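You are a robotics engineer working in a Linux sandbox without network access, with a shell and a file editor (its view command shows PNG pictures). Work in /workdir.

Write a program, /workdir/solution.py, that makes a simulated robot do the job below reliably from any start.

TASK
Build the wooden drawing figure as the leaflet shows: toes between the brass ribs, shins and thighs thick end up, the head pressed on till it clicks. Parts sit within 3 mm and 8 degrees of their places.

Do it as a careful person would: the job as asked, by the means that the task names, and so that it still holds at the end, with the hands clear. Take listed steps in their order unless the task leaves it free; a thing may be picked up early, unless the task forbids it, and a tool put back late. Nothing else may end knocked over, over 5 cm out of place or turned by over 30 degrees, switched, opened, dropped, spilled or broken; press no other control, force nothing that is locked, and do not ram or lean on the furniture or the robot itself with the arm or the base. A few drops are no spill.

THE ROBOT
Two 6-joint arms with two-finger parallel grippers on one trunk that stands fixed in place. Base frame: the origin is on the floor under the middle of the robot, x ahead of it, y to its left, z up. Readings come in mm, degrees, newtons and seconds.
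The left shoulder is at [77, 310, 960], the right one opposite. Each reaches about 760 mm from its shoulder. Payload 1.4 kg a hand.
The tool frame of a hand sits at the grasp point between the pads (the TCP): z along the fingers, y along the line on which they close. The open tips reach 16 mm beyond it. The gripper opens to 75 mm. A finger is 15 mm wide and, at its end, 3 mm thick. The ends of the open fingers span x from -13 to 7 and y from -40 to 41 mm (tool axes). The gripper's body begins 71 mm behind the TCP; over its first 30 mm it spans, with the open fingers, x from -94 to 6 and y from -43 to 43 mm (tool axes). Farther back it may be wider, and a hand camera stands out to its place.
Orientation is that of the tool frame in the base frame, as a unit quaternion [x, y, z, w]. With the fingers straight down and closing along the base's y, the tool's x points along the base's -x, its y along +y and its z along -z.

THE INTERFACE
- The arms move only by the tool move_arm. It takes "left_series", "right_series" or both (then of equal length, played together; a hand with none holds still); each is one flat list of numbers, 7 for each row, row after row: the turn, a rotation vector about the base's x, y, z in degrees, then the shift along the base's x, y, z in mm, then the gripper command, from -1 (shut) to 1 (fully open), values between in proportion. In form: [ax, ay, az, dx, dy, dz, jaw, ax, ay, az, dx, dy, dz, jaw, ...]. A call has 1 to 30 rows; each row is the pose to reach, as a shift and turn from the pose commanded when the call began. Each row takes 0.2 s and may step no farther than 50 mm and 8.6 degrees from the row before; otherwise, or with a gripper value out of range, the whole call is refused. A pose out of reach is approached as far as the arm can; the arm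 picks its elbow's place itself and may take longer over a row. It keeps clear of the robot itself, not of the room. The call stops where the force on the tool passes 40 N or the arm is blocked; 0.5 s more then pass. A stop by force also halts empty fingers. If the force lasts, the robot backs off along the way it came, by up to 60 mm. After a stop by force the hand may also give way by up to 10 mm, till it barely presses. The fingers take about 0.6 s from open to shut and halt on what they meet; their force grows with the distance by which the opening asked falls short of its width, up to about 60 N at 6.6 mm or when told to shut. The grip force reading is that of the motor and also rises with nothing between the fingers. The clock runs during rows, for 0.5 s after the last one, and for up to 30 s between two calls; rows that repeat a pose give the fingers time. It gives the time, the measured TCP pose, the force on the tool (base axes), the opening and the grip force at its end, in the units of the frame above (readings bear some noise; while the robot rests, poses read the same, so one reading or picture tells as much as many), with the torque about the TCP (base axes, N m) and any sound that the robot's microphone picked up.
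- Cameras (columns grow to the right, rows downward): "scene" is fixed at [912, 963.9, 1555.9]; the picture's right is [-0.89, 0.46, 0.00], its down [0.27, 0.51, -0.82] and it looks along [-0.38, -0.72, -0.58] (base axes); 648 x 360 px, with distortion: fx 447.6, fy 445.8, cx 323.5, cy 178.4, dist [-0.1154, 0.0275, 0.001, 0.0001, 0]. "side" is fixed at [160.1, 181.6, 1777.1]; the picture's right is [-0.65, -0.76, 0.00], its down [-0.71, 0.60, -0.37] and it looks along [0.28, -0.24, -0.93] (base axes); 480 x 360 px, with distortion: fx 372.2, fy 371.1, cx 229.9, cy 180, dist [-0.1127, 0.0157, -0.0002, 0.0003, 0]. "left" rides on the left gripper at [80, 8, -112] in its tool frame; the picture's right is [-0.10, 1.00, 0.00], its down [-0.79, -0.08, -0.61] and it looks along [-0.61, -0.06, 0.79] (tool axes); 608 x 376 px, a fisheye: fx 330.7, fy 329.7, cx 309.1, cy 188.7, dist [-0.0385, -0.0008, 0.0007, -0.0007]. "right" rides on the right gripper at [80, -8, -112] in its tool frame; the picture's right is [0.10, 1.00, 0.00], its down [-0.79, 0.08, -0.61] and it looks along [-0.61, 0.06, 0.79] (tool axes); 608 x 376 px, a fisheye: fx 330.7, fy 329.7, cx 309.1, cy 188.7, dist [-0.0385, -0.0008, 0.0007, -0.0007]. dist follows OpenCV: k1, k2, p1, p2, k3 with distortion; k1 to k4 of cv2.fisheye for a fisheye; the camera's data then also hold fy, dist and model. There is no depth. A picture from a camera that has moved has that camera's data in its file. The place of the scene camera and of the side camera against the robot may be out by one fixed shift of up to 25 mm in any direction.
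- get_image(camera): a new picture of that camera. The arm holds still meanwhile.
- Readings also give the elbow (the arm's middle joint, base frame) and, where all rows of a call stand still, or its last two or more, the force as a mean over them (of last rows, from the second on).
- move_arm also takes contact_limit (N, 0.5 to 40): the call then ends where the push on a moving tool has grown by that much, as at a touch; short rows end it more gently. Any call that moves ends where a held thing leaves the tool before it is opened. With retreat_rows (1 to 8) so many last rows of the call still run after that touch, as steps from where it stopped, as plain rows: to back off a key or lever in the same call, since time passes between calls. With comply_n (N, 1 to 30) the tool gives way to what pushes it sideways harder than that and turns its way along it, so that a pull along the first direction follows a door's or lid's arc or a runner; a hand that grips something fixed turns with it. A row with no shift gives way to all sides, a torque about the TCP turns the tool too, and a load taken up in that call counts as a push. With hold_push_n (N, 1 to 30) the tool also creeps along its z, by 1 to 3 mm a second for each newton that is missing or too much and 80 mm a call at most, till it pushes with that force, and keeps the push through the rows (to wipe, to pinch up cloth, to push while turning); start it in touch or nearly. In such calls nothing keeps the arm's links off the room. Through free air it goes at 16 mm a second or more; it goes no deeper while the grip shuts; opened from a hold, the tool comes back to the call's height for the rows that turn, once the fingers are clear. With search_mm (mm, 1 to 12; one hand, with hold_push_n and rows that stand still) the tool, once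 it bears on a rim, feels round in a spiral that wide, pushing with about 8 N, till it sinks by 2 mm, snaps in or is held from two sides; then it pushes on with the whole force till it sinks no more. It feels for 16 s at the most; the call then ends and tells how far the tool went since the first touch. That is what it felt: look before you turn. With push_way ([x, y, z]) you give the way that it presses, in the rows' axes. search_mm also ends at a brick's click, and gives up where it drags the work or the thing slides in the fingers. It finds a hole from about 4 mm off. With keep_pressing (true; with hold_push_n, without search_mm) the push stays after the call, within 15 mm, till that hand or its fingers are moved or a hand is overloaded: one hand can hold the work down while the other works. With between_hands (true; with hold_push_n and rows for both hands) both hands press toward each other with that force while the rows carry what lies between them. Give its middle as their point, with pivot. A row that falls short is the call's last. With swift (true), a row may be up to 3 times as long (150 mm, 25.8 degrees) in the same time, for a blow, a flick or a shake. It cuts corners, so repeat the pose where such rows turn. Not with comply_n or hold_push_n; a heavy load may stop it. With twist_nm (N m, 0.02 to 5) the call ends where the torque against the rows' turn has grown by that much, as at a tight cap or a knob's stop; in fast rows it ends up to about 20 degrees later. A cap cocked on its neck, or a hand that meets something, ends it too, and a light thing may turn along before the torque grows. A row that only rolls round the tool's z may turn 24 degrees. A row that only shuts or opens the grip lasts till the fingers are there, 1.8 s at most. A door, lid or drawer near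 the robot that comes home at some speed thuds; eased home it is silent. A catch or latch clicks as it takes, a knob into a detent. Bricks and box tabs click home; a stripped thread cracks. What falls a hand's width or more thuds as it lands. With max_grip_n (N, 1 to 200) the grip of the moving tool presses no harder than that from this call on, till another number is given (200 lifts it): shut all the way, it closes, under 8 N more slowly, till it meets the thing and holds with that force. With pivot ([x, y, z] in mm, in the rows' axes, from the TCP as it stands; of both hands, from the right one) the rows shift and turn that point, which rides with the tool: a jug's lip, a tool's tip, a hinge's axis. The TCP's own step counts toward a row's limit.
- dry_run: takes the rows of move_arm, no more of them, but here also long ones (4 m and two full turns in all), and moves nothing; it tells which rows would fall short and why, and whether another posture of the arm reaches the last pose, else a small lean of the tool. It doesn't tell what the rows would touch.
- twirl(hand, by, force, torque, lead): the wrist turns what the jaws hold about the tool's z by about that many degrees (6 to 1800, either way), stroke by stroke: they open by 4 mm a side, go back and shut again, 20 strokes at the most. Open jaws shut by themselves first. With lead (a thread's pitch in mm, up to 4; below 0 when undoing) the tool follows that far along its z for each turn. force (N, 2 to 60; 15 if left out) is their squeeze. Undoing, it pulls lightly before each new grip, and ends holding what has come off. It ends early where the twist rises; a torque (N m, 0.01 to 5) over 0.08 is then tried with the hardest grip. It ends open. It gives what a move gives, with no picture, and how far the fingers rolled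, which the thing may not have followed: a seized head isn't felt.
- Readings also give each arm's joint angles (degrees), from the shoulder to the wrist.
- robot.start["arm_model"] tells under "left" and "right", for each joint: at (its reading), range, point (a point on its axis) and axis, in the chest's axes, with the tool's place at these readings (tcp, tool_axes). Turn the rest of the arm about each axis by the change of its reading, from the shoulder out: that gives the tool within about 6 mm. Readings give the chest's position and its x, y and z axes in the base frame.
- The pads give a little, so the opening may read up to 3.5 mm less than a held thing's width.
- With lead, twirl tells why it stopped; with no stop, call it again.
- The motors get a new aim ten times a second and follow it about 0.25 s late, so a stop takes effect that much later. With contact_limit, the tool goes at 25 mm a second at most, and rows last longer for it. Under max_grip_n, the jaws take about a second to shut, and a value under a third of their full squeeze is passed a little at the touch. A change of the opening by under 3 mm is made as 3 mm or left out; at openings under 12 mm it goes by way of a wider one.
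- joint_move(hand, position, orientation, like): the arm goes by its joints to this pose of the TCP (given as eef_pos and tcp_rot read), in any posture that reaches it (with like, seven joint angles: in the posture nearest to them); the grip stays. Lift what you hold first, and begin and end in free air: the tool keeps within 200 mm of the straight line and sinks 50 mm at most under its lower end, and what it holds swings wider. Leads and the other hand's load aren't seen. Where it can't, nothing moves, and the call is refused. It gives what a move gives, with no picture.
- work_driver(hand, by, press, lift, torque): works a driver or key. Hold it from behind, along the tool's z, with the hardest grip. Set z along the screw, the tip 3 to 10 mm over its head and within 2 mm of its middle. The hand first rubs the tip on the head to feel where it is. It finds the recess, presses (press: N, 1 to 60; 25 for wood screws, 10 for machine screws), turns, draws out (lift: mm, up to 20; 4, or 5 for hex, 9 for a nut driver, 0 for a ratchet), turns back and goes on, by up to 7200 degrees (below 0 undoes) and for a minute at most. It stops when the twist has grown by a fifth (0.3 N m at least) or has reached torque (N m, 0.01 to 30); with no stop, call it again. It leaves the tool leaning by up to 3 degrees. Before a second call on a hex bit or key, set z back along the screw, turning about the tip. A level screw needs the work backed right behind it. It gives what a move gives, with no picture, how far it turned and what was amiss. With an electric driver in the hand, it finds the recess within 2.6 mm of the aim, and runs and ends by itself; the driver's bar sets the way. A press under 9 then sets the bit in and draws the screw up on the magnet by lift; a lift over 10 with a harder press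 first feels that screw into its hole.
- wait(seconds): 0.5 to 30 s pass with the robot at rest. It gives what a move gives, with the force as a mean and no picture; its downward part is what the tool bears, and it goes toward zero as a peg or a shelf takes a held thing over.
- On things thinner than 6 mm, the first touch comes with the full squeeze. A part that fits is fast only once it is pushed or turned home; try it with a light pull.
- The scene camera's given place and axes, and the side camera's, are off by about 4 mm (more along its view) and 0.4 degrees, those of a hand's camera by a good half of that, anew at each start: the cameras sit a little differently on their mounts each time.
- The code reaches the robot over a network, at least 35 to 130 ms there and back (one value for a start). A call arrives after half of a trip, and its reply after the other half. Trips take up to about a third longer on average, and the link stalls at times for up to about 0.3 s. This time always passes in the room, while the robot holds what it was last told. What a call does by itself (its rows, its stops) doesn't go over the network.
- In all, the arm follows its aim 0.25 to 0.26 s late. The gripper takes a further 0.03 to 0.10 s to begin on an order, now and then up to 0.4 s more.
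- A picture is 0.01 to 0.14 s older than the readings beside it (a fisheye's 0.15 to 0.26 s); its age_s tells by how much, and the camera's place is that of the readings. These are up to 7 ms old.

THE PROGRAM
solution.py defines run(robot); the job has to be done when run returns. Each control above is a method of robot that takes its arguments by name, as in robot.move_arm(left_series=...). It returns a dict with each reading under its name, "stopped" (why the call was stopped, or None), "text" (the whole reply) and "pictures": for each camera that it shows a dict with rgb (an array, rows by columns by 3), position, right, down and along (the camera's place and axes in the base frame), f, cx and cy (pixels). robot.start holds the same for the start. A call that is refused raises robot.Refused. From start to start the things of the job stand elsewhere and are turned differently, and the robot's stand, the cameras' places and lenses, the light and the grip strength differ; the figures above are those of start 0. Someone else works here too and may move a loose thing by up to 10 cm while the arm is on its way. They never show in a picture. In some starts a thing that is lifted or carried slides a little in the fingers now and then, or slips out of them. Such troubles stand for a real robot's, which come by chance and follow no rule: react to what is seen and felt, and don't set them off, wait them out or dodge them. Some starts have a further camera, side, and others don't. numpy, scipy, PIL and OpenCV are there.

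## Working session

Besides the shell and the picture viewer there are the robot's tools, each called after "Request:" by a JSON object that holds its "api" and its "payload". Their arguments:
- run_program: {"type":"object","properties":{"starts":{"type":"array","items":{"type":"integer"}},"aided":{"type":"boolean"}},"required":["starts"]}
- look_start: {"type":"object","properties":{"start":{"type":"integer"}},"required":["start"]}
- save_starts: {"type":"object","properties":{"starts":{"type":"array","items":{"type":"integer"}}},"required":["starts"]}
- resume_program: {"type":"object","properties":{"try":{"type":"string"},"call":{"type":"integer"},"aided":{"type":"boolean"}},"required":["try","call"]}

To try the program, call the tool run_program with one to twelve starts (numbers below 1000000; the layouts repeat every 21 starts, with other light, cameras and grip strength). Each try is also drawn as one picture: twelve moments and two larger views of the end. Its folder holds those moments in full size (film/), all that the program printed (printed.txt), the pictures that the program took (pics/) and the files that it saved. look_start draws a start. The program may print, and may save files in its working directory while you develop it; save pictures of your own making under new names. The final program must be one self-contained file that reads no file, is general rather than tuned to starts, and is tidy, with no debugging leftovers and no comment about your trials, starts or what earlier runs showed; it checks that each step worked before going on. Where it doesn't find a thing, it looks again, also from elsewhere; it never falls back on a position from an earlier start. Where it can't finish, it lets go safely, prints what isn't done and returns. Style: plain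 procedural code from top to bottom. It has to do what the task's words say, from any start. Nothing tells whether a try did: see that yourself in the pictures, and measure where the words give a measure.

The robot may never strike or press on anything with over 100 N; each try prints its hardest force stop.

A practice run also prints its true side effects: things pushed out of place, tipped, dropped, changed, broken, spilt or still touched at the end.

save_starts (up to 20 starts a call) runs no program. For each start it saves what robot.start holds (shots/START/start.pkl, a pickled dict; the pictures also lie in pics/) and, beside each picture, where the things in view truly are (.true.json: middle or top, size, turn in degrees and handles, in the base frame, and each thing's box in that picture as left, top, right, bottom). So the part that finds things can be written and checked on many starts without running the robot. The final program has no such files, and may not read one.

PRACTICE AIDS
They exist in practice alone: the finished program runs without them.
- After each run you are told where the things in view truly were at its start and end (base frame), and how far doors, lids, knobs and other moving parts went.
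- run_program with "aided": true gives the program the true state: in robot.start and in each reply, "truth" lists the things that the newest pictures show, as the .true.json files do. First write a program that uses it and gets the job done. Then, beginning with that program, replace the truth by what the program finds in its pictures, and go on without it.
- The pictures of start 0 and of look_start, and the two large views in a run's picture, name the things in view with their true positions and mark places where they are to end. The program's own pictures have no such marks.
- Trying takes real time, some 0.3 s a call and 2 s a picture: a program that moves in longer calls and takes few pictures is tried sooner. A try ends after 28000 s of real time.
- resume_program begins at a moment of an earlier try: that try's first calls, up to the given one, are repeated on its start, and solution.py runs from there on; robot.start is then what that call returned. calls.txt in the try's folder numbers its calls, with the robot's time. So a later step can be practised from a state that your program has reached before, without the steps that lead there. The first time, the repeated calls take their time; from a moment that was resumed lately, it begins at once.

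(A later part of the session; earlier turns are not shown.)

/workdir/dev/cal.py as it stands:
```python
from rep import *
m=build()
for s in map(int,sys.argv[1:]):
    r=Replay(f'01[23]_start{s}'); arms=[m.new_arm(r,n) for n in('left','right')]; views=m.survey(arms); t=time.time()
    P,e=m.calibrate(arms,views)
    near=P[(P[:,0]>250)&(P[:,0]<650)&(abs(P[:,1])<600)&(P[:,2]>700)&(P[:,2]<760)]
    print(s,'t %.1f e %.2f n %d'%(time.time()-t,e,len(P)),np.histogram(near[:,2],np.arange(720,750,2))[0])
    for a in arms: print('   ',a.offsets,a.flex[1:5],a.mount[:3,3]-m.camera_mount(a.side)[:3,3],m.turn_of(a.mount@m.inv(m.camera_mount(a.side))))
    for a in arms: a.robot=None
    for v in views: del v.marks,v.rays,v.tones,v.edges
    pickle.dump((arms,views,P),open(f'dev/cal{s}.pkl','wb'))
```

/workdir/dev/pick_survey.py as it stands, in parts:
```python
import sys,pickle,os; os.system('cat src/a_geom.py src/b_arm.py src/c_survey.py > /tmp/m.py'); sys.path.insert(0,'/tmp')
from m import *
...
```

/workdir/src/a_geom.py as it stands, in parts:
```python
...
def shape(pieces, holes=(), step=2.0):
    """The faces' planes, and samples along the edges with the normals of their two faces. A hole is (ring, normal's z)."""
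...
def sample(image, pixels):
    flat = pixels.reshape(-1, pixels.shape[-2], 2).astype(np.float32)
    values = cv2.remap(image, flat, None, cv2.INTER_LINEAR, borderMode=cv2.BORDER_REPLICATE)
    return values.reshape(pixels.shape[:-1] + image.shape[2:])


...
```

```bash
cd /workdir && python3 - <<'EOF'
s=open('src/a_geom.py').read()
s=s.replace('''    flat = pixels.reshape(-1, pixels.shape[-2], 2).astype(np.float32)
    values = cv2.remap(image, flat, None, cv2.INTER_LINEAR, borderMode=cv2.BORDER_REPLICATE)
    return values.reshape(pixels.shape[:-1] + image.shape[2:])
''','''    count = pixels.size // 2
    padded = np.zeros((count // 512 + 1, 512, 2), np.float32)
    padded.reshape(-1, 2)[:count] = pixels.reshape(-1, 2)
    values = cv2.remap(image, padded, None, cv2.INTER_LINEAR)
    return values.reshape(padded.size // 2, -1)[:count].reshape(pixels.shape[:-1] + image.shape[2:])
''')
open('src/a_geom.py','w').write(s)
EOF
python3 dev/cal.py 0 1 2 3 4 5 6 7 8 9 10 12 13 18 19 20
```

```text
0 t 4.3 e 0.23 n 673 [20 17 13 11  9  6 11  7  5  3  4  0  0  2]
    [-0.68  0.6  -0.06 -0.11 -2.94  1.37] [0.05 0.03 0.35 0.76] [-0.96  1.39  2.22] [ 0.06 -0.08 -0.33]
    [ 0.78  0.43  0.19 -0.85  0.65  1.41] [0.05 0.03 0.42 0.78] [ 1.88 -3.07 -4.77] [-0.13 -0.28 -0.19]
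1 t 4.0 e 0.25 n 482 [ 8 12 12 22 12 14 11 14  5 11 11  2  2  2]
    [-1.24  0.38  0.26 -0.08 -0.42 -1.78] [0.04 0.03 0.39 0.79] [-2.82 -0.51  2.84] [ 0.09 -0.28 -0.27]
    [ 1.25  0.77  0.11  0.72  2.92 -5.27] [0.04 0.03 0.5  0.64] [-1.04  0.63  0.07] [ 0.03 -0.15 -0.1 ]
2 t 5.1 e 0.24 n 750 [ 2  7  6  7  8  5 12  5  8  8  6  4  6  6]
    [-2.25  0.56 -1.94 -2.85  1.44 -0.53] [0.04 0.03 0.39 0.75] [ 1.98  2.62 -3.45] [-0.06  0.21 -0.5 ]
    [-2.32  0.01 -0.48  2.12  1.77  0.16] [0.04 0.03 0.46 0.77] [ 1.14 -2.59 -1.23] [-0.12 -0.24 -0.19]
3 t 4.5 e 0.25 n 676 [ 7 10 17 24 22 18 12 12 13 16 10 11  8  6]
    [ 0.13  0.09 -0.18 -0.61  1.83  1.04] [0.04 0.03 0.4  0.77] [2.36 0.97 1.75] [-0.11 -0.35 -0.25]
    [-2.19  0.64  0.23  2.51 -3.71  1.44] [0.05 0.03 0.36 0.63] [2.24 0.09 0.62] [-0.29 -0.26  0.08]
4 t 4.4 e 0.24 n 564 [ 4 11 15  7 13 17  8  5 11  4  9  5 11  4]
    [-1.41  0.23 -0.2  -1.07 -1.98 -0.52] [0.03 0.03 0.32 0.73] [-2.81  1.13  3.73] [ 0.07 -0.43 -0.11]
    [-0.68  0.39  0.03  1.18  0.22 -1.92] [0.03 0.03 0.41 0.75] [ 1.89 -0.18 -3.43] [ 0.06 -0.12 -0.14]
5 t 4.7 e 0.23 n 636 [ 2  4 10 15 15 13  7 14  7 14  9  7  7  7]
    [ 1.3   0.57 -0.66  2.72 -2.58  5.74] [0.03 0.03 0.37 0.89] [ 1.4  -1.03  1.69] [-0.19 -0.17 -0.2 ]
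    [ 2.25  0.07 -0.93 -2.73 -0.01  1.43] [0.04 0.03 0.25 0.75] [ 2.84 -0.43 -0.1 ] [ 0.02 -0.27 -0.21]
6 t 4.5 e 0.25 n 689 [ 9 14 12  8 18 13 17 10 14 10 16  5  4  3]
    [-0.69  0.52 -0.2  -0.25  1.49  1.03] [0.03 0.03 0.43 0.68] [-1.52  3.9  -0.55] [ 0.02  0.01 -0.34]
    [-0.71  0.55 -0.16  3.18  1.3  -2.22] [0.05 0.03 0.41 0.85] [-1.35 -2.3   2.18] [ 0.22 -0.27 -0.25]
7 t 4.3 e 0.25 n 651 [17 18 29 30 12 10  9  6  3 10 11  4  4  2]
    [-0.54  0.51 -0.18  1.97 -2.27  5.03] [0.04 0.03 0.21 0.91] [ 4.42  2.67 -1.4 ] [-0.31 -0.25 -0.26]
    [ 1.24  0.77 -0.44  0.61  2.29 -1.07] [0.03 0.03 0.27 0.59] [ 1.15 -2.39  2.44] [-0.28 -0.18 -0.24]
8 t 4.8 e 0.24 n 694 [ 9  9  8 11  9  5  9 17  5  2  6  7  4  4]
    [ 0.77  0.4  -0.03  0.25  1.71 -0.38] [0.05 0.03 0.41 0.79] [ 0.46  0.93 -4.84] [-0.23 -0.24 -0.41]
    [ 0.65  0.37 -0.21 -0.39  1.09 -0.91] [0.04 0.03 0.36 0.68] [ 4.35  0.32 -2.2 ] [ 0.02 -0.09 -0.28]
9 t 4.8 e 0.24 n 689 [ 9  9 13 29  7  8 13 10 15  6  8  2  7  4]
    [-0.15  0.41 -0.24 -3.78  1.67  1.6 ] [0.04 0.03 0.4  0.77] [-0.23 -0.88  0.64] [-0.21 -0.25 -0.34]
    [-0.74 -0.22  0.18 -2.27  0.29 -0.06] [0.05 0.03 0.38 0.68] [-0.02 -1.05  0.75] [ 0.12 -0.15 -0.25]
10 t 4.6 e 0.25 n 610 [13 19 16 15 10  8  8  6  8  9  1  4  3  2]
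    [-0.42  0.73 -0.37 -2.26 -1.04  5.03] [0.02 0.03 0.23 0.82] [-0.1  -0.69  0.29] [-0.1  -0.   -0.24]
    [ 0.28  0.04  0.28 -2.45  1.33  0.47] [0.03 0.03 0.19 0.87] [-0.97  0.37  2.19] [ 0.03 -0.39 -0.06]
12 t 4.2 e 0.25 n 622 [12 18 11 15 10  8 11  6  8  8  3  5  3  3]
    [ 1.02  0.8  -0.33  0.56  0.27 -2.28] [0.04 0.03 0.53 0.69] [ 0.3  -1.34  5.02] [-0.05 -0.13 -0.38]
    [ 0.69  0.18  0.01 -1.47 -0.03  2.4 ] [0.05 0.03 0.54 0.72] [ 0.35  0.21 -1.36] [-0.04 -0.22 -0.2 ]
13 t 4.2 e 0.25 n 592 [ 4  6  8 10 18 14 17 15  7 11  9  7  7 10]
    [ 0.21  0.12 -0.4   4.08  1.71  0.48] [0.04 0.03 0.32 0.79] [-0.57 -0.96 -1.38] [-0.18 -0.01 -0.15]
    [ 0.84  0.38 -0.98  4.69  1.3   0.12] [0.04 0.03 0.43 0.75] [ 4.1  -2.27 -0.17] [-0.14 -0.16 -0.09]
18 t 4.3 e 0.23 n 525 [ 8 13 10  8  8  8  9  7  9  6  5  3  5  2]
    [-0.26  0.34  0.57 -1.22 -2.83 -0.96] [0.03 0.03 0.4  0.69] [ 2.37  1.39 -0.74] [ 0.01 -0.24 -0.12]
    [-0.52  0.19  0.48 -0.64 -3.44  2.84] [0.05 0.03 0.51 0.62] [-3.16 -0.46  2.45] [ 0.1   0.08 -0.05]
19 t 4.2 e 0.23 n 628 [ 9 13 11  8  8  3  7 14  7  9  6  5  4  3]
    [-0.56  0.23 -0.12 -2.08 -0.55  1.77] [0.05 0.03 0.41 0.62] [-3.28 -0.14  2.02] [-0.09 -0.18 -0.15]
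    [-0.48 -0.03  0.24 -0.43  0.48  4.05] [0.04 0.03 0.39 0.78] [-0.66  1.72 -0.44] [-0.17  0.29 -0.06]
20 t 4.6 e 0.23 n 639 [ 7 10 16 16 10  8  7 15 13 18  2  6  1  3]
    [-0.    0.83 -0.27  0.2   0.24 -1.02] [0.03 0.03 0.41 0.83] [-3.63 -0.12  3.91] [-0.14 -0.15 -0.24]
    [ 0.86  0.19  0.44 -0.52  2.65  0.88] [0.05 0.03 0.39 0.78] [-2.68  3.6   5.56] [-0.1   0.07 -0.29]
```

```bash
cd /workdir && ls && ls src dev && wc -l src/*.py && cat src/a_geom.py
```

```text
dev
pics
runs
shots
solution.py
src
start0
tab.py
tab2.py
dev:
ba.py
ba2.py
base.py
cal.py
cal0.pkl
cal1.pkl
cal10.pkl
cal12.pkl
cal13.pkl
cal18.pkl
cal19.pkl
cal2.pkl
cal20.pkl
cal3.pkl
cal4.pkl
cal5.pkl
cal6.pkl
cal7.pkl
cal8.pkl
cal9.pkl
cam.py
dev
dims.py
dims2.py
dims3.py
expl.py
fing.py
fing2.py
fing3.py
free0.pkl
free5.pkl
free9.pkl
geo.py
geo0.pkl
geo12.pkl
geo2.py
geo2b.py
geo3.py
geo8.pkl
geob0.pkl
geob12.pkl
geob8.pkl
kin.py
mont.py
pick_survey.py
rep.py
runs
t1.py
t2.py
t3.py
t4.py
t_servo.py
tap.py
tr0.pkl
tr5.pkl
tr9.pkl

src:
a_geom.py
b_arm.py
c_survey.py
  233 src/a_geom.py
  142 src/b_arm.py
  164 src/c_survey.py
  539 total
from types import SimpleNamespace

import cv2
import numpy as np
from scipy import ndimage, sparse
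from scipy.spatial import ConvexHull
from scipy.spatial.transform import Rotation


# ---------------------------------------------------------------- poses (4 x 4, mm and degrees)

UP = np.array([0.0, 0.0, 1.0])


def unit(v):
    return v / (np.linalg.norm(v, axis=-1, keepdims=True) + 1e-12)


def pose(place=(0, 0, 0), turn=(0, 0, 0)):
    """A pose from a place and a rotation vector; either may be a stack."""
    place, turn = np.broadcast_arrays(np.array(place, float), np.array(turn, float))
    T = np.zeros(place.shape[:-1] + (4, 4))
    T[..., :3, :3] = Rotation.from_rotvec(turn.reshape(-1, 3), degrees=True).as_matrix().reshape(T[..., :3, :3].shape)
    T[..., :3, 3] = place
    T[..., 3, 3] = 1
    return T


def spin(axis, angle):
    return pose(turn=np.multiply.outer(np.array(angle, float), np.eye(3)["xyz".index(axis)]))


def raised(T, height):
    return pose(np.multiply.outer(np.array(height, float), UP)) @ T


def turned_about(point, turn, shift=(0, 0, 0)):
    return pose(np.add(point, shift), turn) @ pose(np.negative(point))


def turn_of(T):
    return Rotation.from_matrix(T[..., :3, :3]).as_rotvec(degrees=True)


def angle(a, b):
    return np.degrees(np.arccos(np.clip((unit(a) * unit(b)).sum(-1), -1, 1)))


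def inv(T):
    return np.linalg.inv(T)


def carry(T, points):
    return np.asarray(points, float) @ np.swapaxes(T[..., :3, :3], -1, -2) + (T[..., :3, 3] if np.ndim(points) == 1 else T[..., None, :3, 3])


def norm(v):
    return np.linalg.norm(v, axis=-1)


# ---------------------------------------------------------------- shapes: unions of convex pieces

def lathe(*rings, at=(0, 0, 0), sides=16):
    """Corners of a turned piece; a ring is (z, radius) or (z, radius along x, radius along y)."""
    t = np.arange(sides) * 2 * np.pi / sides
    return np.vstack([np.c_[r[1] * np.cos(t), r[-1] * np.sin(t), np.full(sides, r[0])] for r in rings]) + at


def bead(radius, height, at=(0, 0, 0)):
    return lathe(*[(z + height / 2, np.sqrt(radius ** 2 - z * z)) for z in np.linspace(-height / 2, height / 2, 7)], at=at)


def box(xs, ys, zs):
    return np.array([(x, y, z) for x in xs for y in ys for z in zs], float)


def pin(x, half, foot, top):
    return np.vstack([box((x - half, x + half), (-half, half), (foot, top - 4)), box((x - 0.8, x + 0.8), (-0.8, 0.8), [top])])


def circle(radius, z, x=0, sides=12):
    return lathe((z, radius), at=(x, 0, 0), sides=sides)


def shape(pieces, holes=(), step=2.0):
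    """The faces' planes, and samples along the edges with the normals of their two faces. A hole is (ring, normal's z)."""
    edges, planes = [], []
    for corners in pieces:
        hull = ConvexHull(corners)
        planes.append(hull.equations[np.unique(hull.equations.round(3) + 0.0, axis=0, return_index=True)[1]])
        for face, side in np.argwhere(hull.neighbors > np.arange(len(hull.neighbors))[:, None]):
            n1, n2 = hull.equations[[face, hull.neighbors[face, side]], :3]
            a, b = corners[np.delete(hull.simplices[face], side)]
            count = int(np.ceil(norm(b - a) / step)) if n1 @ n2 < 0.9999 else 0
            edges += [np.r_[a + (b - a) * (k + 0.5) / count, (b - a) / count, n1, n2] for k in range(count)]
    corners = np.vstack(pieces)
    middle = (corners.min(0) + corners.max(0)) / 2
    form = SimpleNamespace(planes=np.vstack(planes), first=np.cumsum([0] + [len(p) for p in planes[:-1]]), corners=corners,
                           middle=middle, radius=norm(corners - middle).max())
    edges = np.array(edges)
    form.cloud = edges[np.unique(np.round(edges[:, :3] / (1.3 * step)), axis=0, return_index=True)[1], :3]
    for n1, n2 in ((slice(6, 9), slice(9, 12)), (slice(9, 12), slice(6, 9))):
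        beside = edges[:, :3] + 0.1 * edges[:, n1] - 0.4 * unit(edges[:, n2] - edges[:, n1] * (edges[:, n1] * edges[:, n2]).sum(1)[:, None])
        edges = edges[distance_to(form, beside) > 0]
    sharp = list((edges[:, 6:9] * edges[:, 9:12]).sum(1) < 0.6)
    for ring, side in holes:
        edges = np.vstack([edges] + [np.r_[(a + b) / 2, b - a, side * UP, side * UP] for a, b in zip(ring, np.roll(ring, 1, 0))])
        sharp += [True] * len(ring)
    form.points, form.along, form.n1, form.n2, form.sharp = *np.split(edges, 4, axis=1), np.array(sharp)
    return form


def distance_to(form, points):
    """Signed distance of points (in the shape's frame) from the shape; a little short off its edges."""
    height = points @ form.planes[:, :3].T + form.planes[:, 3]
    return np.maximum.reduceat(height, form.first, axis=-1).min(-1)


def hidden_by(form, points, eye, margin):
    """Which points (in the shape's frame) the shape, grown by margin, hides from the eye."""
    normals, offsets = form.planes[:, :3], form.planes[:, 3] - margin
    a = points @ normals.T + offsets
    b = normals @ eye + offsets - a
    t = -a / np.where(np.abs(b) < 1e-9, 1e-9, b)
    enter = np.maximum.reduceat(np.where(b < 0, t, 0), form.first, axis=1)
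    leave = np.minimum.reduceat(np.where(b < 0, 1, t), form.first, axis=1)
    return (np.maximum(enter, 0) < np.minimum(leave, 1)).any(1)


# ---------------------------------------------------------------- cameras and edge fitting

def project(view, points):
    x, y, z = np.moveaxis((points - view.T[:3, 3]) @ view.T[:3, :3], -1, 0)
    r = np.hypot(x, y) + 1e-9
    t = np.arctan2(r, z)
    k = view.dist
    s = t * (1 + t ** 2 * (k[0] + t ** 2 * (k[1] + t ** 2 * (k[2] + t ** 2 * k[3])))) / r
    return np.stack([x * s, y * s], -1) * view.f + view.centre


def bearings(view, pixels):
    m = (pixels - view.centre) / view.f
    r = norm(m) + 1e-9
    t, k = r, view.dist
    for _ in range(8):
        t = r / (1 + t ** 2 * (k[0] + t ** 2 * (k[1] + t ** 2 * (k[2] + t ** 2 * k[3]))))
    return np.concatenate([m * (np.sin(t) / r)[..., None], np.cos(t)[..., None]], -1)


def sample(image, pixels):
    count = pixels.size // 2
    padded = np.zeros((count // 512 + 1, 512, 2), np.float32)
    padded.reshape(-1, 2)[:count] = pixels.reshape(-1, 2)
    values = cv2.remap(image, padded, None, cv2.INTER_LINEAR)
    return values.reshape(padded.size // 2, -1)[:count].reshape(pixels.shape[:-1] + image.shape[2:])


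def tones(rgb):
    """Log brightness and two log colour ratios, so that exposure and colour cast only add a constant."""
    logs = np.log(cv2.GaussianBlur(rgb.astype(np.float32), (0, 0), 0.7) + 25)
    return cv2.transform(logs, np.array([[0.33, 0.34, 0.33], [1.3, -1.3, 0], [0.65, 0.65, -1.3]]))


def outline(form, T, view, blockers=()):
    """The edge samples that a view shows: points, pixels, normals in the picture, lengths in pixels, on the rim or not."""
    eye = carry(inv(T), view.T[:3, 3])
    ray = eye - form.points
    f1, f2 = (ray * form.n1).sum(1), (ray * form.n2).sum(1)
    rim = f1 * f2 < 0
    chosen = np.flatnonzero(rim | form.sharp & (np.minimum(f1, f2) > 0.15 * norm(eye - form.middle)))
    if len(form.first) > 1:
        chosen = chosen[~hidden_by(form, form.points[chosen], eye, -0.25)]
    points = carry(T, form.points[chosen])
    pixels = project(view, points)
    along = project(view, points + form.along[chosen] @ T[:3, :3].T) - pixels
    normals = unit(along[:, ::-1] * (1, -1))
    outward = project(view, points + 0.1 * (form.n1[chosen] + form.n2[chosen]) @ T[:3, :3].T) - pixels
    normals[(normals * outward).sum(1) < 0] *= -1
    shown = (norm(along) > 0.3) & (pixels > 4).all(1) & (pixels < np.array(view.tones.shape[1::-1]) - 5).all(1)
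    for other, place, margin in blockers:
        local, other_eye = carry(inv(place), points), carry(inv(place), view.T[:3, 3])
        way = other_eye - local
        nearest = local + way * np.clip(((other.middle - local) * way).sum(1) / (way * way).sum(1), 0, 1)[:, None]
        near = shown & (norm(nearest - other.middle) < other.radius + margin)
        if near.any():
            shown[near] = ~hidden_by(other, local[near], other_eye, margin)
    return points[shown], pixels[shown], normals[shown], norm(along)[shown], rim[chosen][shown]


def edge_profiles(view, pixels, normals, reach):
    """Edge strength along each normal, at half-pixel steps."""
    steps = np.arange(-2 * reach - 1, 2 * reach + 2) / 2
    line = pixels[:, None] + steps[:, None] * normals[:, None]
    sideways = normals[:, None, ::-1] * (1, -1)
    colours = sum(sample(view.tones, line + k * sideways) for k in (-1, 0, 1)) / 3
    return steps[1:-1], norm(colours[:, 2:] - colours[:, :-2])


def nearest_edges(view, pixels, normals, spread):
    """Offset along the normal, and weight, of the likeliest edge near each sample."""
    steps, strength = edge_profiles(view, pixels, normals, int(2 * spread + 1.5))
    before, here, after = strength[:, :-2], strength[:, 1:-1], strength[:, 2:]
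    offsets = steps[1:-1] + 0.25 * np.clip((after - before) / np.maximum(2 * here - before - after, 1e-6), -1, 1)
    weights = ((here >= before) & (here > after)) * here ** 2 / (here ** 2 + 0.06 ** 2) * np.exp(-0.5 * (offsets / spread) ** 2)
    best = (np.arange(len(pixels)), weights.argmax(1))
    return offsets[best], weights[best]


def edge_field(shades):
    """Edges as complex numbers of twice their normal's angle, near 1 in size where they are clear."""
    slope = cv2.Sobel(shades, -1, 1, 0, scale=0.125) + 1j * cv2.Sobel(shades, -1, 0, 1, scale=0.125)
    power = cv2.dilate((np.abs(slope) ** 2).sum(2), np.ones((5, 5)))
    field = (slope ** 2).sum(2) / (power + 0.025 ** 2)
    return np.dstack([field.real, field.imag]).astype(np.float32)


def edge_match(field, pixels, normals):
    nx, ny = np.moveaxis(normals, -1, 0)
    values = sample(field, pixels)
    return values[..., 0] * (nx * nx - ny * ny) + values[..., 1] * 2 * nx * ny


def pixel_rates(view, points, normals):
    """Pixels along each normal for a millimetre of shift along x, y and z."""
    return ((project(view, points + 0.01 * np.eye(3)[:, None]) - project(view, points)) * normals).sum(-1).T / 0.01


def blurred(image, sigma):
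    return cv2.GaussianBlur(image, (0, 0), sigma)


def lattice(*axes):
    return np.stack(np.meshgrid(*axes, indexing="ij"), -1).reshape(-1, len(axes))
```

```bash
cd /workdir && cat src/b_arm.py src/c_survey.py
```

```text
# ---------------------------------------------------------------- the arms: kinematics and servo

CHAIN = [((0, 0, 0), "z"), ((20, 0, 0), "y"), ((0, 0, 264), "y"), ((-60, 0, 245), "y"), ((0, 0, 73.9), "x"), ((0, 0, 0), "z")]
TOOL = np.array([44, 0, 166.0])
LIMITS = np.array([(-148, -88, 2, -88, -88, -118), (148, 118, 175, 88, 88, 118)])
FRICTION = np.array([0.3, 0.75, 0.8, 0.8, 0.55, 0.45])  # degrees by which a joint trails its aim
PLAY = np.array([0.12, 0, 0, 0, 0.08, 0.04])  # degrees of backlash that the motors don't read
FLEX = np.array([0, 0.05, 0.03, 0.42, 0.65, 0])  # degrees for each N m of load


def links(arm, q):
    """The frame after each joint, then the tool's."""
    frames = [arm.base]
    for k, (offset, axis) in enumerate(CHAIN):
        frames.append(frames[-1] @ pose(offset) @ spin(axis, q[..., k]))
    return frames[1:] + [frames[-1] @ pose(TOOL)]


def tool(arm, q):
    return links(arm, q)[-1]


def joints_for(arm, T):
    """Joint angles for tool poses; NaN beyond the arm's length."""
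    T = inv(arm.base) @ T
    x, y, z = np.moveaxis(carry(T, -TOOL), -1, 0)
    heading = np.degrees(np.arctan2(y, x))
    R = spin("z", -heading) @ T
    pitch = np.arctan2(-R[..., 0, 2], -R[..., 2, 2]) + np.pi
    out, up = np.hypot(x, y) - CHAIN[1][0][0] - CHAIN[4][0][2] * np.sin(pitch), z - CHAIN[4][0][2] * np.cos(pitch)
    upper, fore, crank = CHAIN[2][0][2], norm(CHAIN[3][0]), np.arctan2(-CHAIN[3][0][0], CHAIN[3][0][2])
    cosine = (out ** 2 + up ** 2 - upper ** 2 - fore ** 2) / (2 * upper * fore)
    elbow = np.arccos(np.where(np.abs(cosine) < 1, cosine, np.nan))
    shoulder = np.arctan2(out, up) - np.arctan2(fore * np.sin(elbow), upper + fore * np.cos(elbow))
    rest = [shoulder, elbow + crank, pitch - shoulder - elbow - crank, -np.arcsin(np.clip(R[..., 1, 2], -1, 1)), np.arctan2(R[..., 1, 0], R[..., 1, 1])]
    return np.stack([heading, *np.degrees(rest)], -1)


def levers(frames, point):
    """For each joint: how a degree of it moves the point (mm) and turns the tool (degrees)."""
    axes = np.stack([F[..., :3, "xyz".index(axis)] for F, (_, axis) in zip(frames, CHAIN)], -2)
    origins = np.stack([F[..., :3, 3] for F in frames[:6]], -2)
    return np.concatenate([np.cross(axes, point[..., None, :] - origins) * np.pi / 180, axes], -1)


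def loads(arm, q):
    """The torque of the arm's own weight on each joint, in N m."""
    frames = links(arm, q)
    masses = [(1, (0, 0, 132), 1.2), (2, (-30, 0, 122), 1.0), (3, (0, 0, 40), 0.85), (5, (0, 0, 66), 0.9)]
    return sum(-0.562 * kg * levers(frames, carry(frames[k], at))[..., 2] * (np.arange(6) <= k) for k, at, kg in masses)


def bend(arm, q):
    """True joint angles less those read, at the angles read."""
    return arm.offsets + arm.flex * loads(arm, q)


def as_read(arm, q):
    return q - bend(arm, q - bend(arm, q))


def joints_now(arm):
    return arm.read + bend(arm, arm.read) + arm.slack


def hand_pose(arm):
    return tool(arm, joints_now(arm))


def freedom(arm, q):
    """Degrees left to the nearest joint limit; negative out of reach."""
    aim = q - arm.offsets
    room = np.minimum(aim - LIMITS[0], LIMITS[1] - aim).min(-1)
    return np.nan_to_num(np.minimum(room, aim[..., 2] - 30), nan=-99)


def take_readings(arm, reply):
    T = pose(reply[arm.name + "_eef_pos"], Rotation.from_quat(reply[arm.name + "_tcp_rot"]).as_rotvec(degrees=True))
    arm.read, arm.width = joints_for(arm, T), reply[arm.name + "_width"]


def camera_mount(side):
    T = np.eye(4)
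    T[:3, :3] = Rotation.from_matrix([[-0.0974 * side, -0.7871, -0.6091], [0.9952, -0.077 * side, -0.0596 * side], [0, -0.612, 0.7908]]).as_matrix()
    T[:3, 3] = 79.6, 7.6 * side, -112
    return T


def new_arm(robot, name):
    side = 1 if name == "left" else -1
    chest = pose(robot.start["chest position"], Rotation.from_matrix(np.transpose(robot.start["chest axes"])).as_rotvec(degrees=True))
    arm = SimpleNamespace(robot=robot, name=name, side=side, base=chest @ pose((*robot.start["arm_model"][name]["point"][0][:2], 0)),
                          offsets=np.zeros(6), flex=FLEX, slack=np.zeros(6), lag=np.array([-FRICTION, FRICTION]), opening=75.0, held=None,
                          mount=camera_mount(side))
    take_readings(arm, robot.start)
    arm.aim = arm.read
    return arm


def send(arm, aims, **options):
    """Plays joint aims as rows, one each. Tells whether all were played."""
    for first in range(0, len(aims), 30):
        start, poses = tool(arm, arm.aim), tool(arm, aims[first:first + 30])
        rows = np.c_[turn_of(poses @ inv(start)), poses[:, :3, 3] - start[:3, 3], np.full(len(poses), arm.opening / 37.5 - 1)]
        reply = arm.robot.move_arm(**{arm.name + "_series": rows.ravel().tolist()}, **options)
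        take_readings(arm, reply)
        arm.sound = reply["text"]
        if reply["stopped"] or "short by" in reply["text"]:
            arm.aim = arm.read
            return False
        arm.aim = aims[first:first + 30][-1]
    return True


def in_steps(arm, path, pace):
    """The joint path, divided so that no step moves the tool farther than pace or turns it over 8 degrees."""
    steps = [path[0]]
    for a, b in zip(path, path[1:]):
        poses = tool(arm, np.linspace(a, b, 9))
        size = np.maximum(norm(np.diff(poses[:, :3, 3], axis=0)) / pace, norm(turn_of(poses[1:] @ inv(poses[:-1]))) / 6.5).max()
        steps += list(np.linspace(a, b, int(8 * size) + 2)[1:])
    return np.array(steps)


def follow(arm, path, pace=32, **options):
    """Moves through true joint angles, leading each joint by its friction. Tells whether the arm got there."""
    path = in_steps(arm, [joints_now(arm), *path], pace)
    slack, lead, way = arm.slack, arm.aim - arm.read, np.zeros(6)
    aims, before = [], arm.read
    for change, wanted in zip(np.diff(path, axis=0), as_read(arm, path[1:])):
        moving = np.abs(change) > 0.015
        way = np.where(moving, np.sign(change), way)
        slack, lead = np.where(moving, -way * PLAY, slack), np.where(moving, np.where(way > 0, arm.lag[1], arm.lag[0]), lead)
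        aims += [wanted - slack + lead] if aims else [before + 0.7 * lead, wanted - slack + lead]
    done = send(arm, np.array(aims + aims[-1:] * 2), **options)
    arm.slack = slack
    if done:
        trail = way * np.clip((arm.aim - arm.read) * way, 0.3 * FRICTION, 2 * FRICTION)
        arm.lag = arm.lag + 0.5 * (trail - arm.lag) * [way < 0, way > 0]
    return done


# ---------------------------------------------------------------- the hand's shape, pictures and self-calibration

def finger(side):
    stations = [box(xs, (0, side * thick), [z]) for z, xs, thick in [(16.5, (-3.5, 6), 2.6), (0, (-16, 6), 6), (-25, (-36, 6), 13.5), (-60, (-92, 8), 25)]]
    return shape([np.vstack(stations[:3]), np.vstack(stations[2:])], step=3)


FINGERS = {side: finger(side) for side in (-1, 1)}
PALM = shape([box((-100, 9), (-48, 48), (-90, -58)), lathe((-190, 32), (-90, 32), at=(-44, 0, 0), sides=8)], step=6)
CAMERA = shape([box((70, 98), (-22, 22), (-134, -100)), box((-15, 70), (-15, 15), (-132, -113))], step=6)
FINGER_RIM = np.array([(-34.9, 0, -28.7), (-22.7, 0, -8.7), (-11.4, 0, 7.3), (-3.7, 0, 14.8), (4.7, 0.3, 16),
                       (5.7, 2.6, 17), (5.7, 5.3, 3.3), (5.7, 7.2, -8.7), (5.7, 13.5, -24.7)])


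def hand_solids(T, opening):
    return [(FINGERS[side], T @ pose((0, side * opening / 2, 0))) for side in (-1, 1)] + [(PALM, T)]


def photograph(arm):
    take_readings(arm, arm.robot.wait(seconds=0.5))
    picture = arm.robot.get_image(camera=arm.name)["pictures"][arm.name]
    T = tool(arm, arm.read)
    T[:3, :3] = Rotation.from_matrix(np.transpose([picture[k] for k in ("right", "down", "along")])).as_matrix() @ camera_mount(arm.side)[:3, :3].T
    shades = tones(picture["rgb"])
    view = SimpleNamespace(arm=arm, read=joints_for(arm, T), slack=arm.slack, width=arm.width, rgb=picture["rgb"], tones=shades, edges=edge_field(shades),
                           f=np.array([picture["f"], picture["fy"]]), centre=np.array([picture["cx"], picture["cy"]]), dist=picture["dist"])
    place_view(view)
    return view


def place_view(view, jitter=0):
    view.joints = view.read + bend(view.arm, view.read) + view.slack + jitter
    view.hand = tool(view.arm, view.joints)
    view.T = view.hand @ view.arm.mount


def open_pixels(view, margin=3):
    """The mask of the pixels that the camera's own hand leaves free."""
    height, width = view.rgb.shape[:2]
    pixels = np.stack(np.meshgrid(np.arange(1.5, width, 4), np.arange(1.5, height, 4)), -1)
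    far = carry(view.arm.mount, 400 * bearings(view, pixels).reshape(-1, 3))
    hidden = (norm(pixels - view.centre) > 325).ravel()
    for form, T in hand_solids(np.eye(4), view.width):
        hidden |= hidden_by(form, carry(inv(T), far), carry(inv(T), view.arm.mount[:3, 3]), margin)
    return cv2.resize(np.uint8(~hidden).reshape(pixels.shape[:2]), (width, height), interpolation=cv2.INTER_NEAREST)


def find_mount(arm, views):
    """Shifts the camera on the hand till the fingers' outline lies where its pictures show it."""
    lens = SimpleNamespace(T=arm.mount, f=views[0].f, centre=views[0].centre, dist=views[0].dist)
    rim = np.vstack([np.linspace(a, b, 7)[1:-1] for a, b in zip(FINGER_RIM, FINGER_RIM[1:])]) + (0, views[0].width / 2, 0)
    rim, along = [np.vstack([v, v * (1, -1, 1)]) for v in (rim, np.repeat(unit(np.diff(FINGER_RIM, axis=0)), 5, 0))]
    normals = unit((project(lens, rim + along) - project(lens, rim))[:, ::-1] * (1, -1))
    shifts = lattice(*[np.arange(-12, 12.1, 0.75)] * 3)
    field = blurred(np.mean([view.edges for view in views], 0), 1.5)
    shift = shifts[edge_match(field, project(lens, rim + shifts[:, None]), normals).sum(1).argmax()]
    for spread in (2, 1.5, 1, 1):
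        offsets, weights = np.median([nearest_edges(view, project(lens, rim + shift), normals, spread) for view in views], 0)
        rates = pixel_rates(lens, rim + shift, normals)
        shift = shift + np.linalg.solve(rates.T * weights @ rates, rates.T * weights @ offsets)
    arm.mount = pose(-shift) @ arm.mount


def matches(a, b):
    likeness = a.marks @ b.marks.T
    i, j = np.arange(len(likeness)), likeness.argmax(1)
    second, best = np.sqrt(2.00001 - 2 * np.partition(likeness, -2, axis=1)[:, -2:]).T
    across = unit(np.cross(b.T[:3, 3] - a.T[:3, 3], a.rays @ a.T[:3, :3].T))
    good = (likeness.argmax(0)[j] == i) & (best < 0.8 * second) & (np.abs((across * (b.rays[j] @ b.T[:3, :3].T)).sum(1)) < 0.2)
    i, j = i[good], j[good]
    agreed = cv2.findEssentialMat(a.rays[i, :2] / a.rays[i, 2:], b.rays[j, :2] / b.rays[j, 2:], np.eye(3), cv2.RANSAC, 0.99, 0.004)[1] if len(i) > 15 else None
    return np.c_[i, j][agreed.ravel() > 0] if agreed is not None and agreed.sum() >= 15 else np.zeros((0, 2), int)


def landmarks(views):
    """Features seen in three views or more. For each sighting: the view, the landmark and the ray."""
    for view in views:
        spots, marks = cv2.SIFT_create(contrastThreshold=0.015).detectAndCompute(cv2.cvtColor(view.rgb, cv2.COLOR_RGB2GRAY), open_pixels(view, 6))
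        view.marks, view.rays = np.sqrt(marks / marks.sum(1, keepdims=True)), bearings(view, np.array([spot.pt for spot in spots]) - 0.25)
    first = np.cumsum([0] + [len(view.rays) for view in views])
    pairs = np.vstack([matches(a, b) + first[[m, n]] for m, a in enumerate(views) for n, b in enumerate(views[:m]) if a.T[:3, 2] @ b.T[:3, 2] > 0.5])
    track = sparse.csgraph.connected_components(sparse.coo_matrix((np.ones(len(pairs)), pairs.T), shape=(first[-1],) * 2), directed=False)[1]
    seen_in = np.repeat(np.arange(len(views)), np.diff(first))
    count = np.bincount(track)
    good = ((count >= 3) & (count == np.bincount(np.unique(np.c_[track, seen_in], axis=0)[:, 0])))[track]
    return seen_in[good], np.unique(track[good], return_inverse=True)[1], np.vstack([view.rays for view in views])[good]


def blocks(values, columns):
    return sparse.bsr_matrix((values, columns, np.arange(len(values) + 1))).tocsr()


def summed(values, groups):
    total = np.zeros((groups.max() + 1,) + values.shape[1:])
    np.add.at(total, groups, values)
    return total


def calibrate(arms, views):
    """Bundle adjustment of the joints' offsets and flex and the cameras' aim. Gives the landmarks' places."""
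    for arm in arms:
        find_mount(arm, [view for view in views if view.arm is arm])
    seen_in, mark, rays = landmarks(views)
    mounts = [arm.mount for arm in arms]
    spread = np.r_[np.tile(np.r_[1, 1, 3, 3, 3, 3, 0.3 * FLEX + 1e-4, 0.25, 0.25, 0.25], 2), np.full(6 * len(views), 0.05)]
    x, places = np.zeros(len(spread)), None
    for turn in range(20):
        for arm, mount, own in zip(arms, mounts, x[:30].reshape(2, 15)):
            arm.offsets, arm.flex, arm.mount = own[:6], FLEX + own[6:12], pose(turn=own[12:]) @ mount
        rates = np.zeros((len(views), 6, len(x)))
        for k, view in enumerate(views):
            place_view(view, x[30 + 6 * k:36 + 6 * k])
            twists, axes = levers(links(view.arm, view.joints), view.T[:3, 3]), view.hand[:3, :3].T
            swings = np.c_[np.cross(axes, view.T[:3, 3] - view.hand[:3, 3]) * np.pi / 180, axes]
            own = 15 * (view.arm is arms[1])
            rates[k, :, own:own + 15] = np.vstack([twists, twists * loads(view.arm, view.read)[:, None], swings]).T
            rates[k, :, 30 + 6 * k:36 + 6 * k] = twists.T
        rates = rates.reshape(-1, len(x))
        cameras = np.array([view.T for view in views])[seen_in]
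        eyes, seen = cameras[:, :3, 3], (cameras[:, :3, :3] @ rays[..., None])[..., 0]
        if places is None:
            across = 1.0001 * np.eye(3) - seen[:, :, None] * seen[:, None]
            places = np.linalg.solve(summed(across, mark), summed(across @ (eyes + 1000 * seen)[..., None], mark))[..., 0]
        way, far = unit(places[mark] - eyes), norm(places[mark] - eyes)
        errors = norm(way - seen) * views[0].f[0]
        weights = 800 / np.hypot(1, errors / max(0.7, 25 * 0.65 ** turn))
        by_place = (np.eye(3) - way[:, :, None] * way[:, None]) * (weights / far)[:, None, None]
        by_camera = np.concatenate([-by_place, np.cross(np.eye(3), seen[:, None]) * np.radians(weights)[:, None, None]], 2)
        A, B, misfit = blocks(by_place, mark), blocks(by_camera, seen_in), ((way - seen) * weights[:, None]).ravel()
        slack = blocks(np.linalg.inv(summed(by_place @ by_place + np.eye(3) * 10 / far[:, None, None] ** 2, mark)), np.arange(len(places)))
        B.resize(A.shape[0], len(rates))
        shared = B.T @ A @ slack
        normal = rates.T @ (B.T @ B - shared @ (A.T @ B)).toarray() @ rates + np.diag(spread ** -2)
        change = -np.linalg.solve(normal, rates.T @ (B.T @ misfit - shared @ (A.T @ misfit)) + x / spread ** 2)
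        x = x + change
        places = places - (slack @ (A.T @ (misfit + B @ (rates @ change)))).reshape(-1, 3)
    return places[summed(errors < 1.5, mark) >= 3], np.median(errors)


HOME = np.array([50, 0, 100, 70, 0, 0.0])
SURVEY = np.array([(34, 6, 104, 54, 34, 61), (-5, 9, 98, 52, 13, 12), (-21, 13, 101, 37, 42, 52), (-33, 9, 109, 14, 8, 9),
                   (-32, -34, 130, 63, -2, -23), (-26, -16, 121, 64, 1, -24), (-25, 11, 102, 66, -24, 101), (-35, 44, 40, 74, 11, 49),
                   (-24, 48, 37, 79, -1, 7), (-17, 43, 39, 82, 10, 50), (19, 44, 40, 83, -2, 66), (26, 36, 53, 76, 6, 101),
                   (63, 9, 97, 79, 34, 83), (60, 8, 96, 78, 16, 62)])


def for_side(arm, q):
    """A posture of the left arm, mirrored for the right one."""
    return q * np.array([arm.side, 1, 1, 1, arm.side, arm.side])


def survey(arms):
    """Pictures of the whole table from well above it, with both hands."""
    views = []
    for arm in arms:
        follow(arm, [for_side(arm, HOME)])
    for arm in arms:
        for q in SURVEY:
            follow(arm, [for_side(arm, q)])
            views.append(photograph(arm))
        follow(arm, [for_side(arm, HOME)])
    return views
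```

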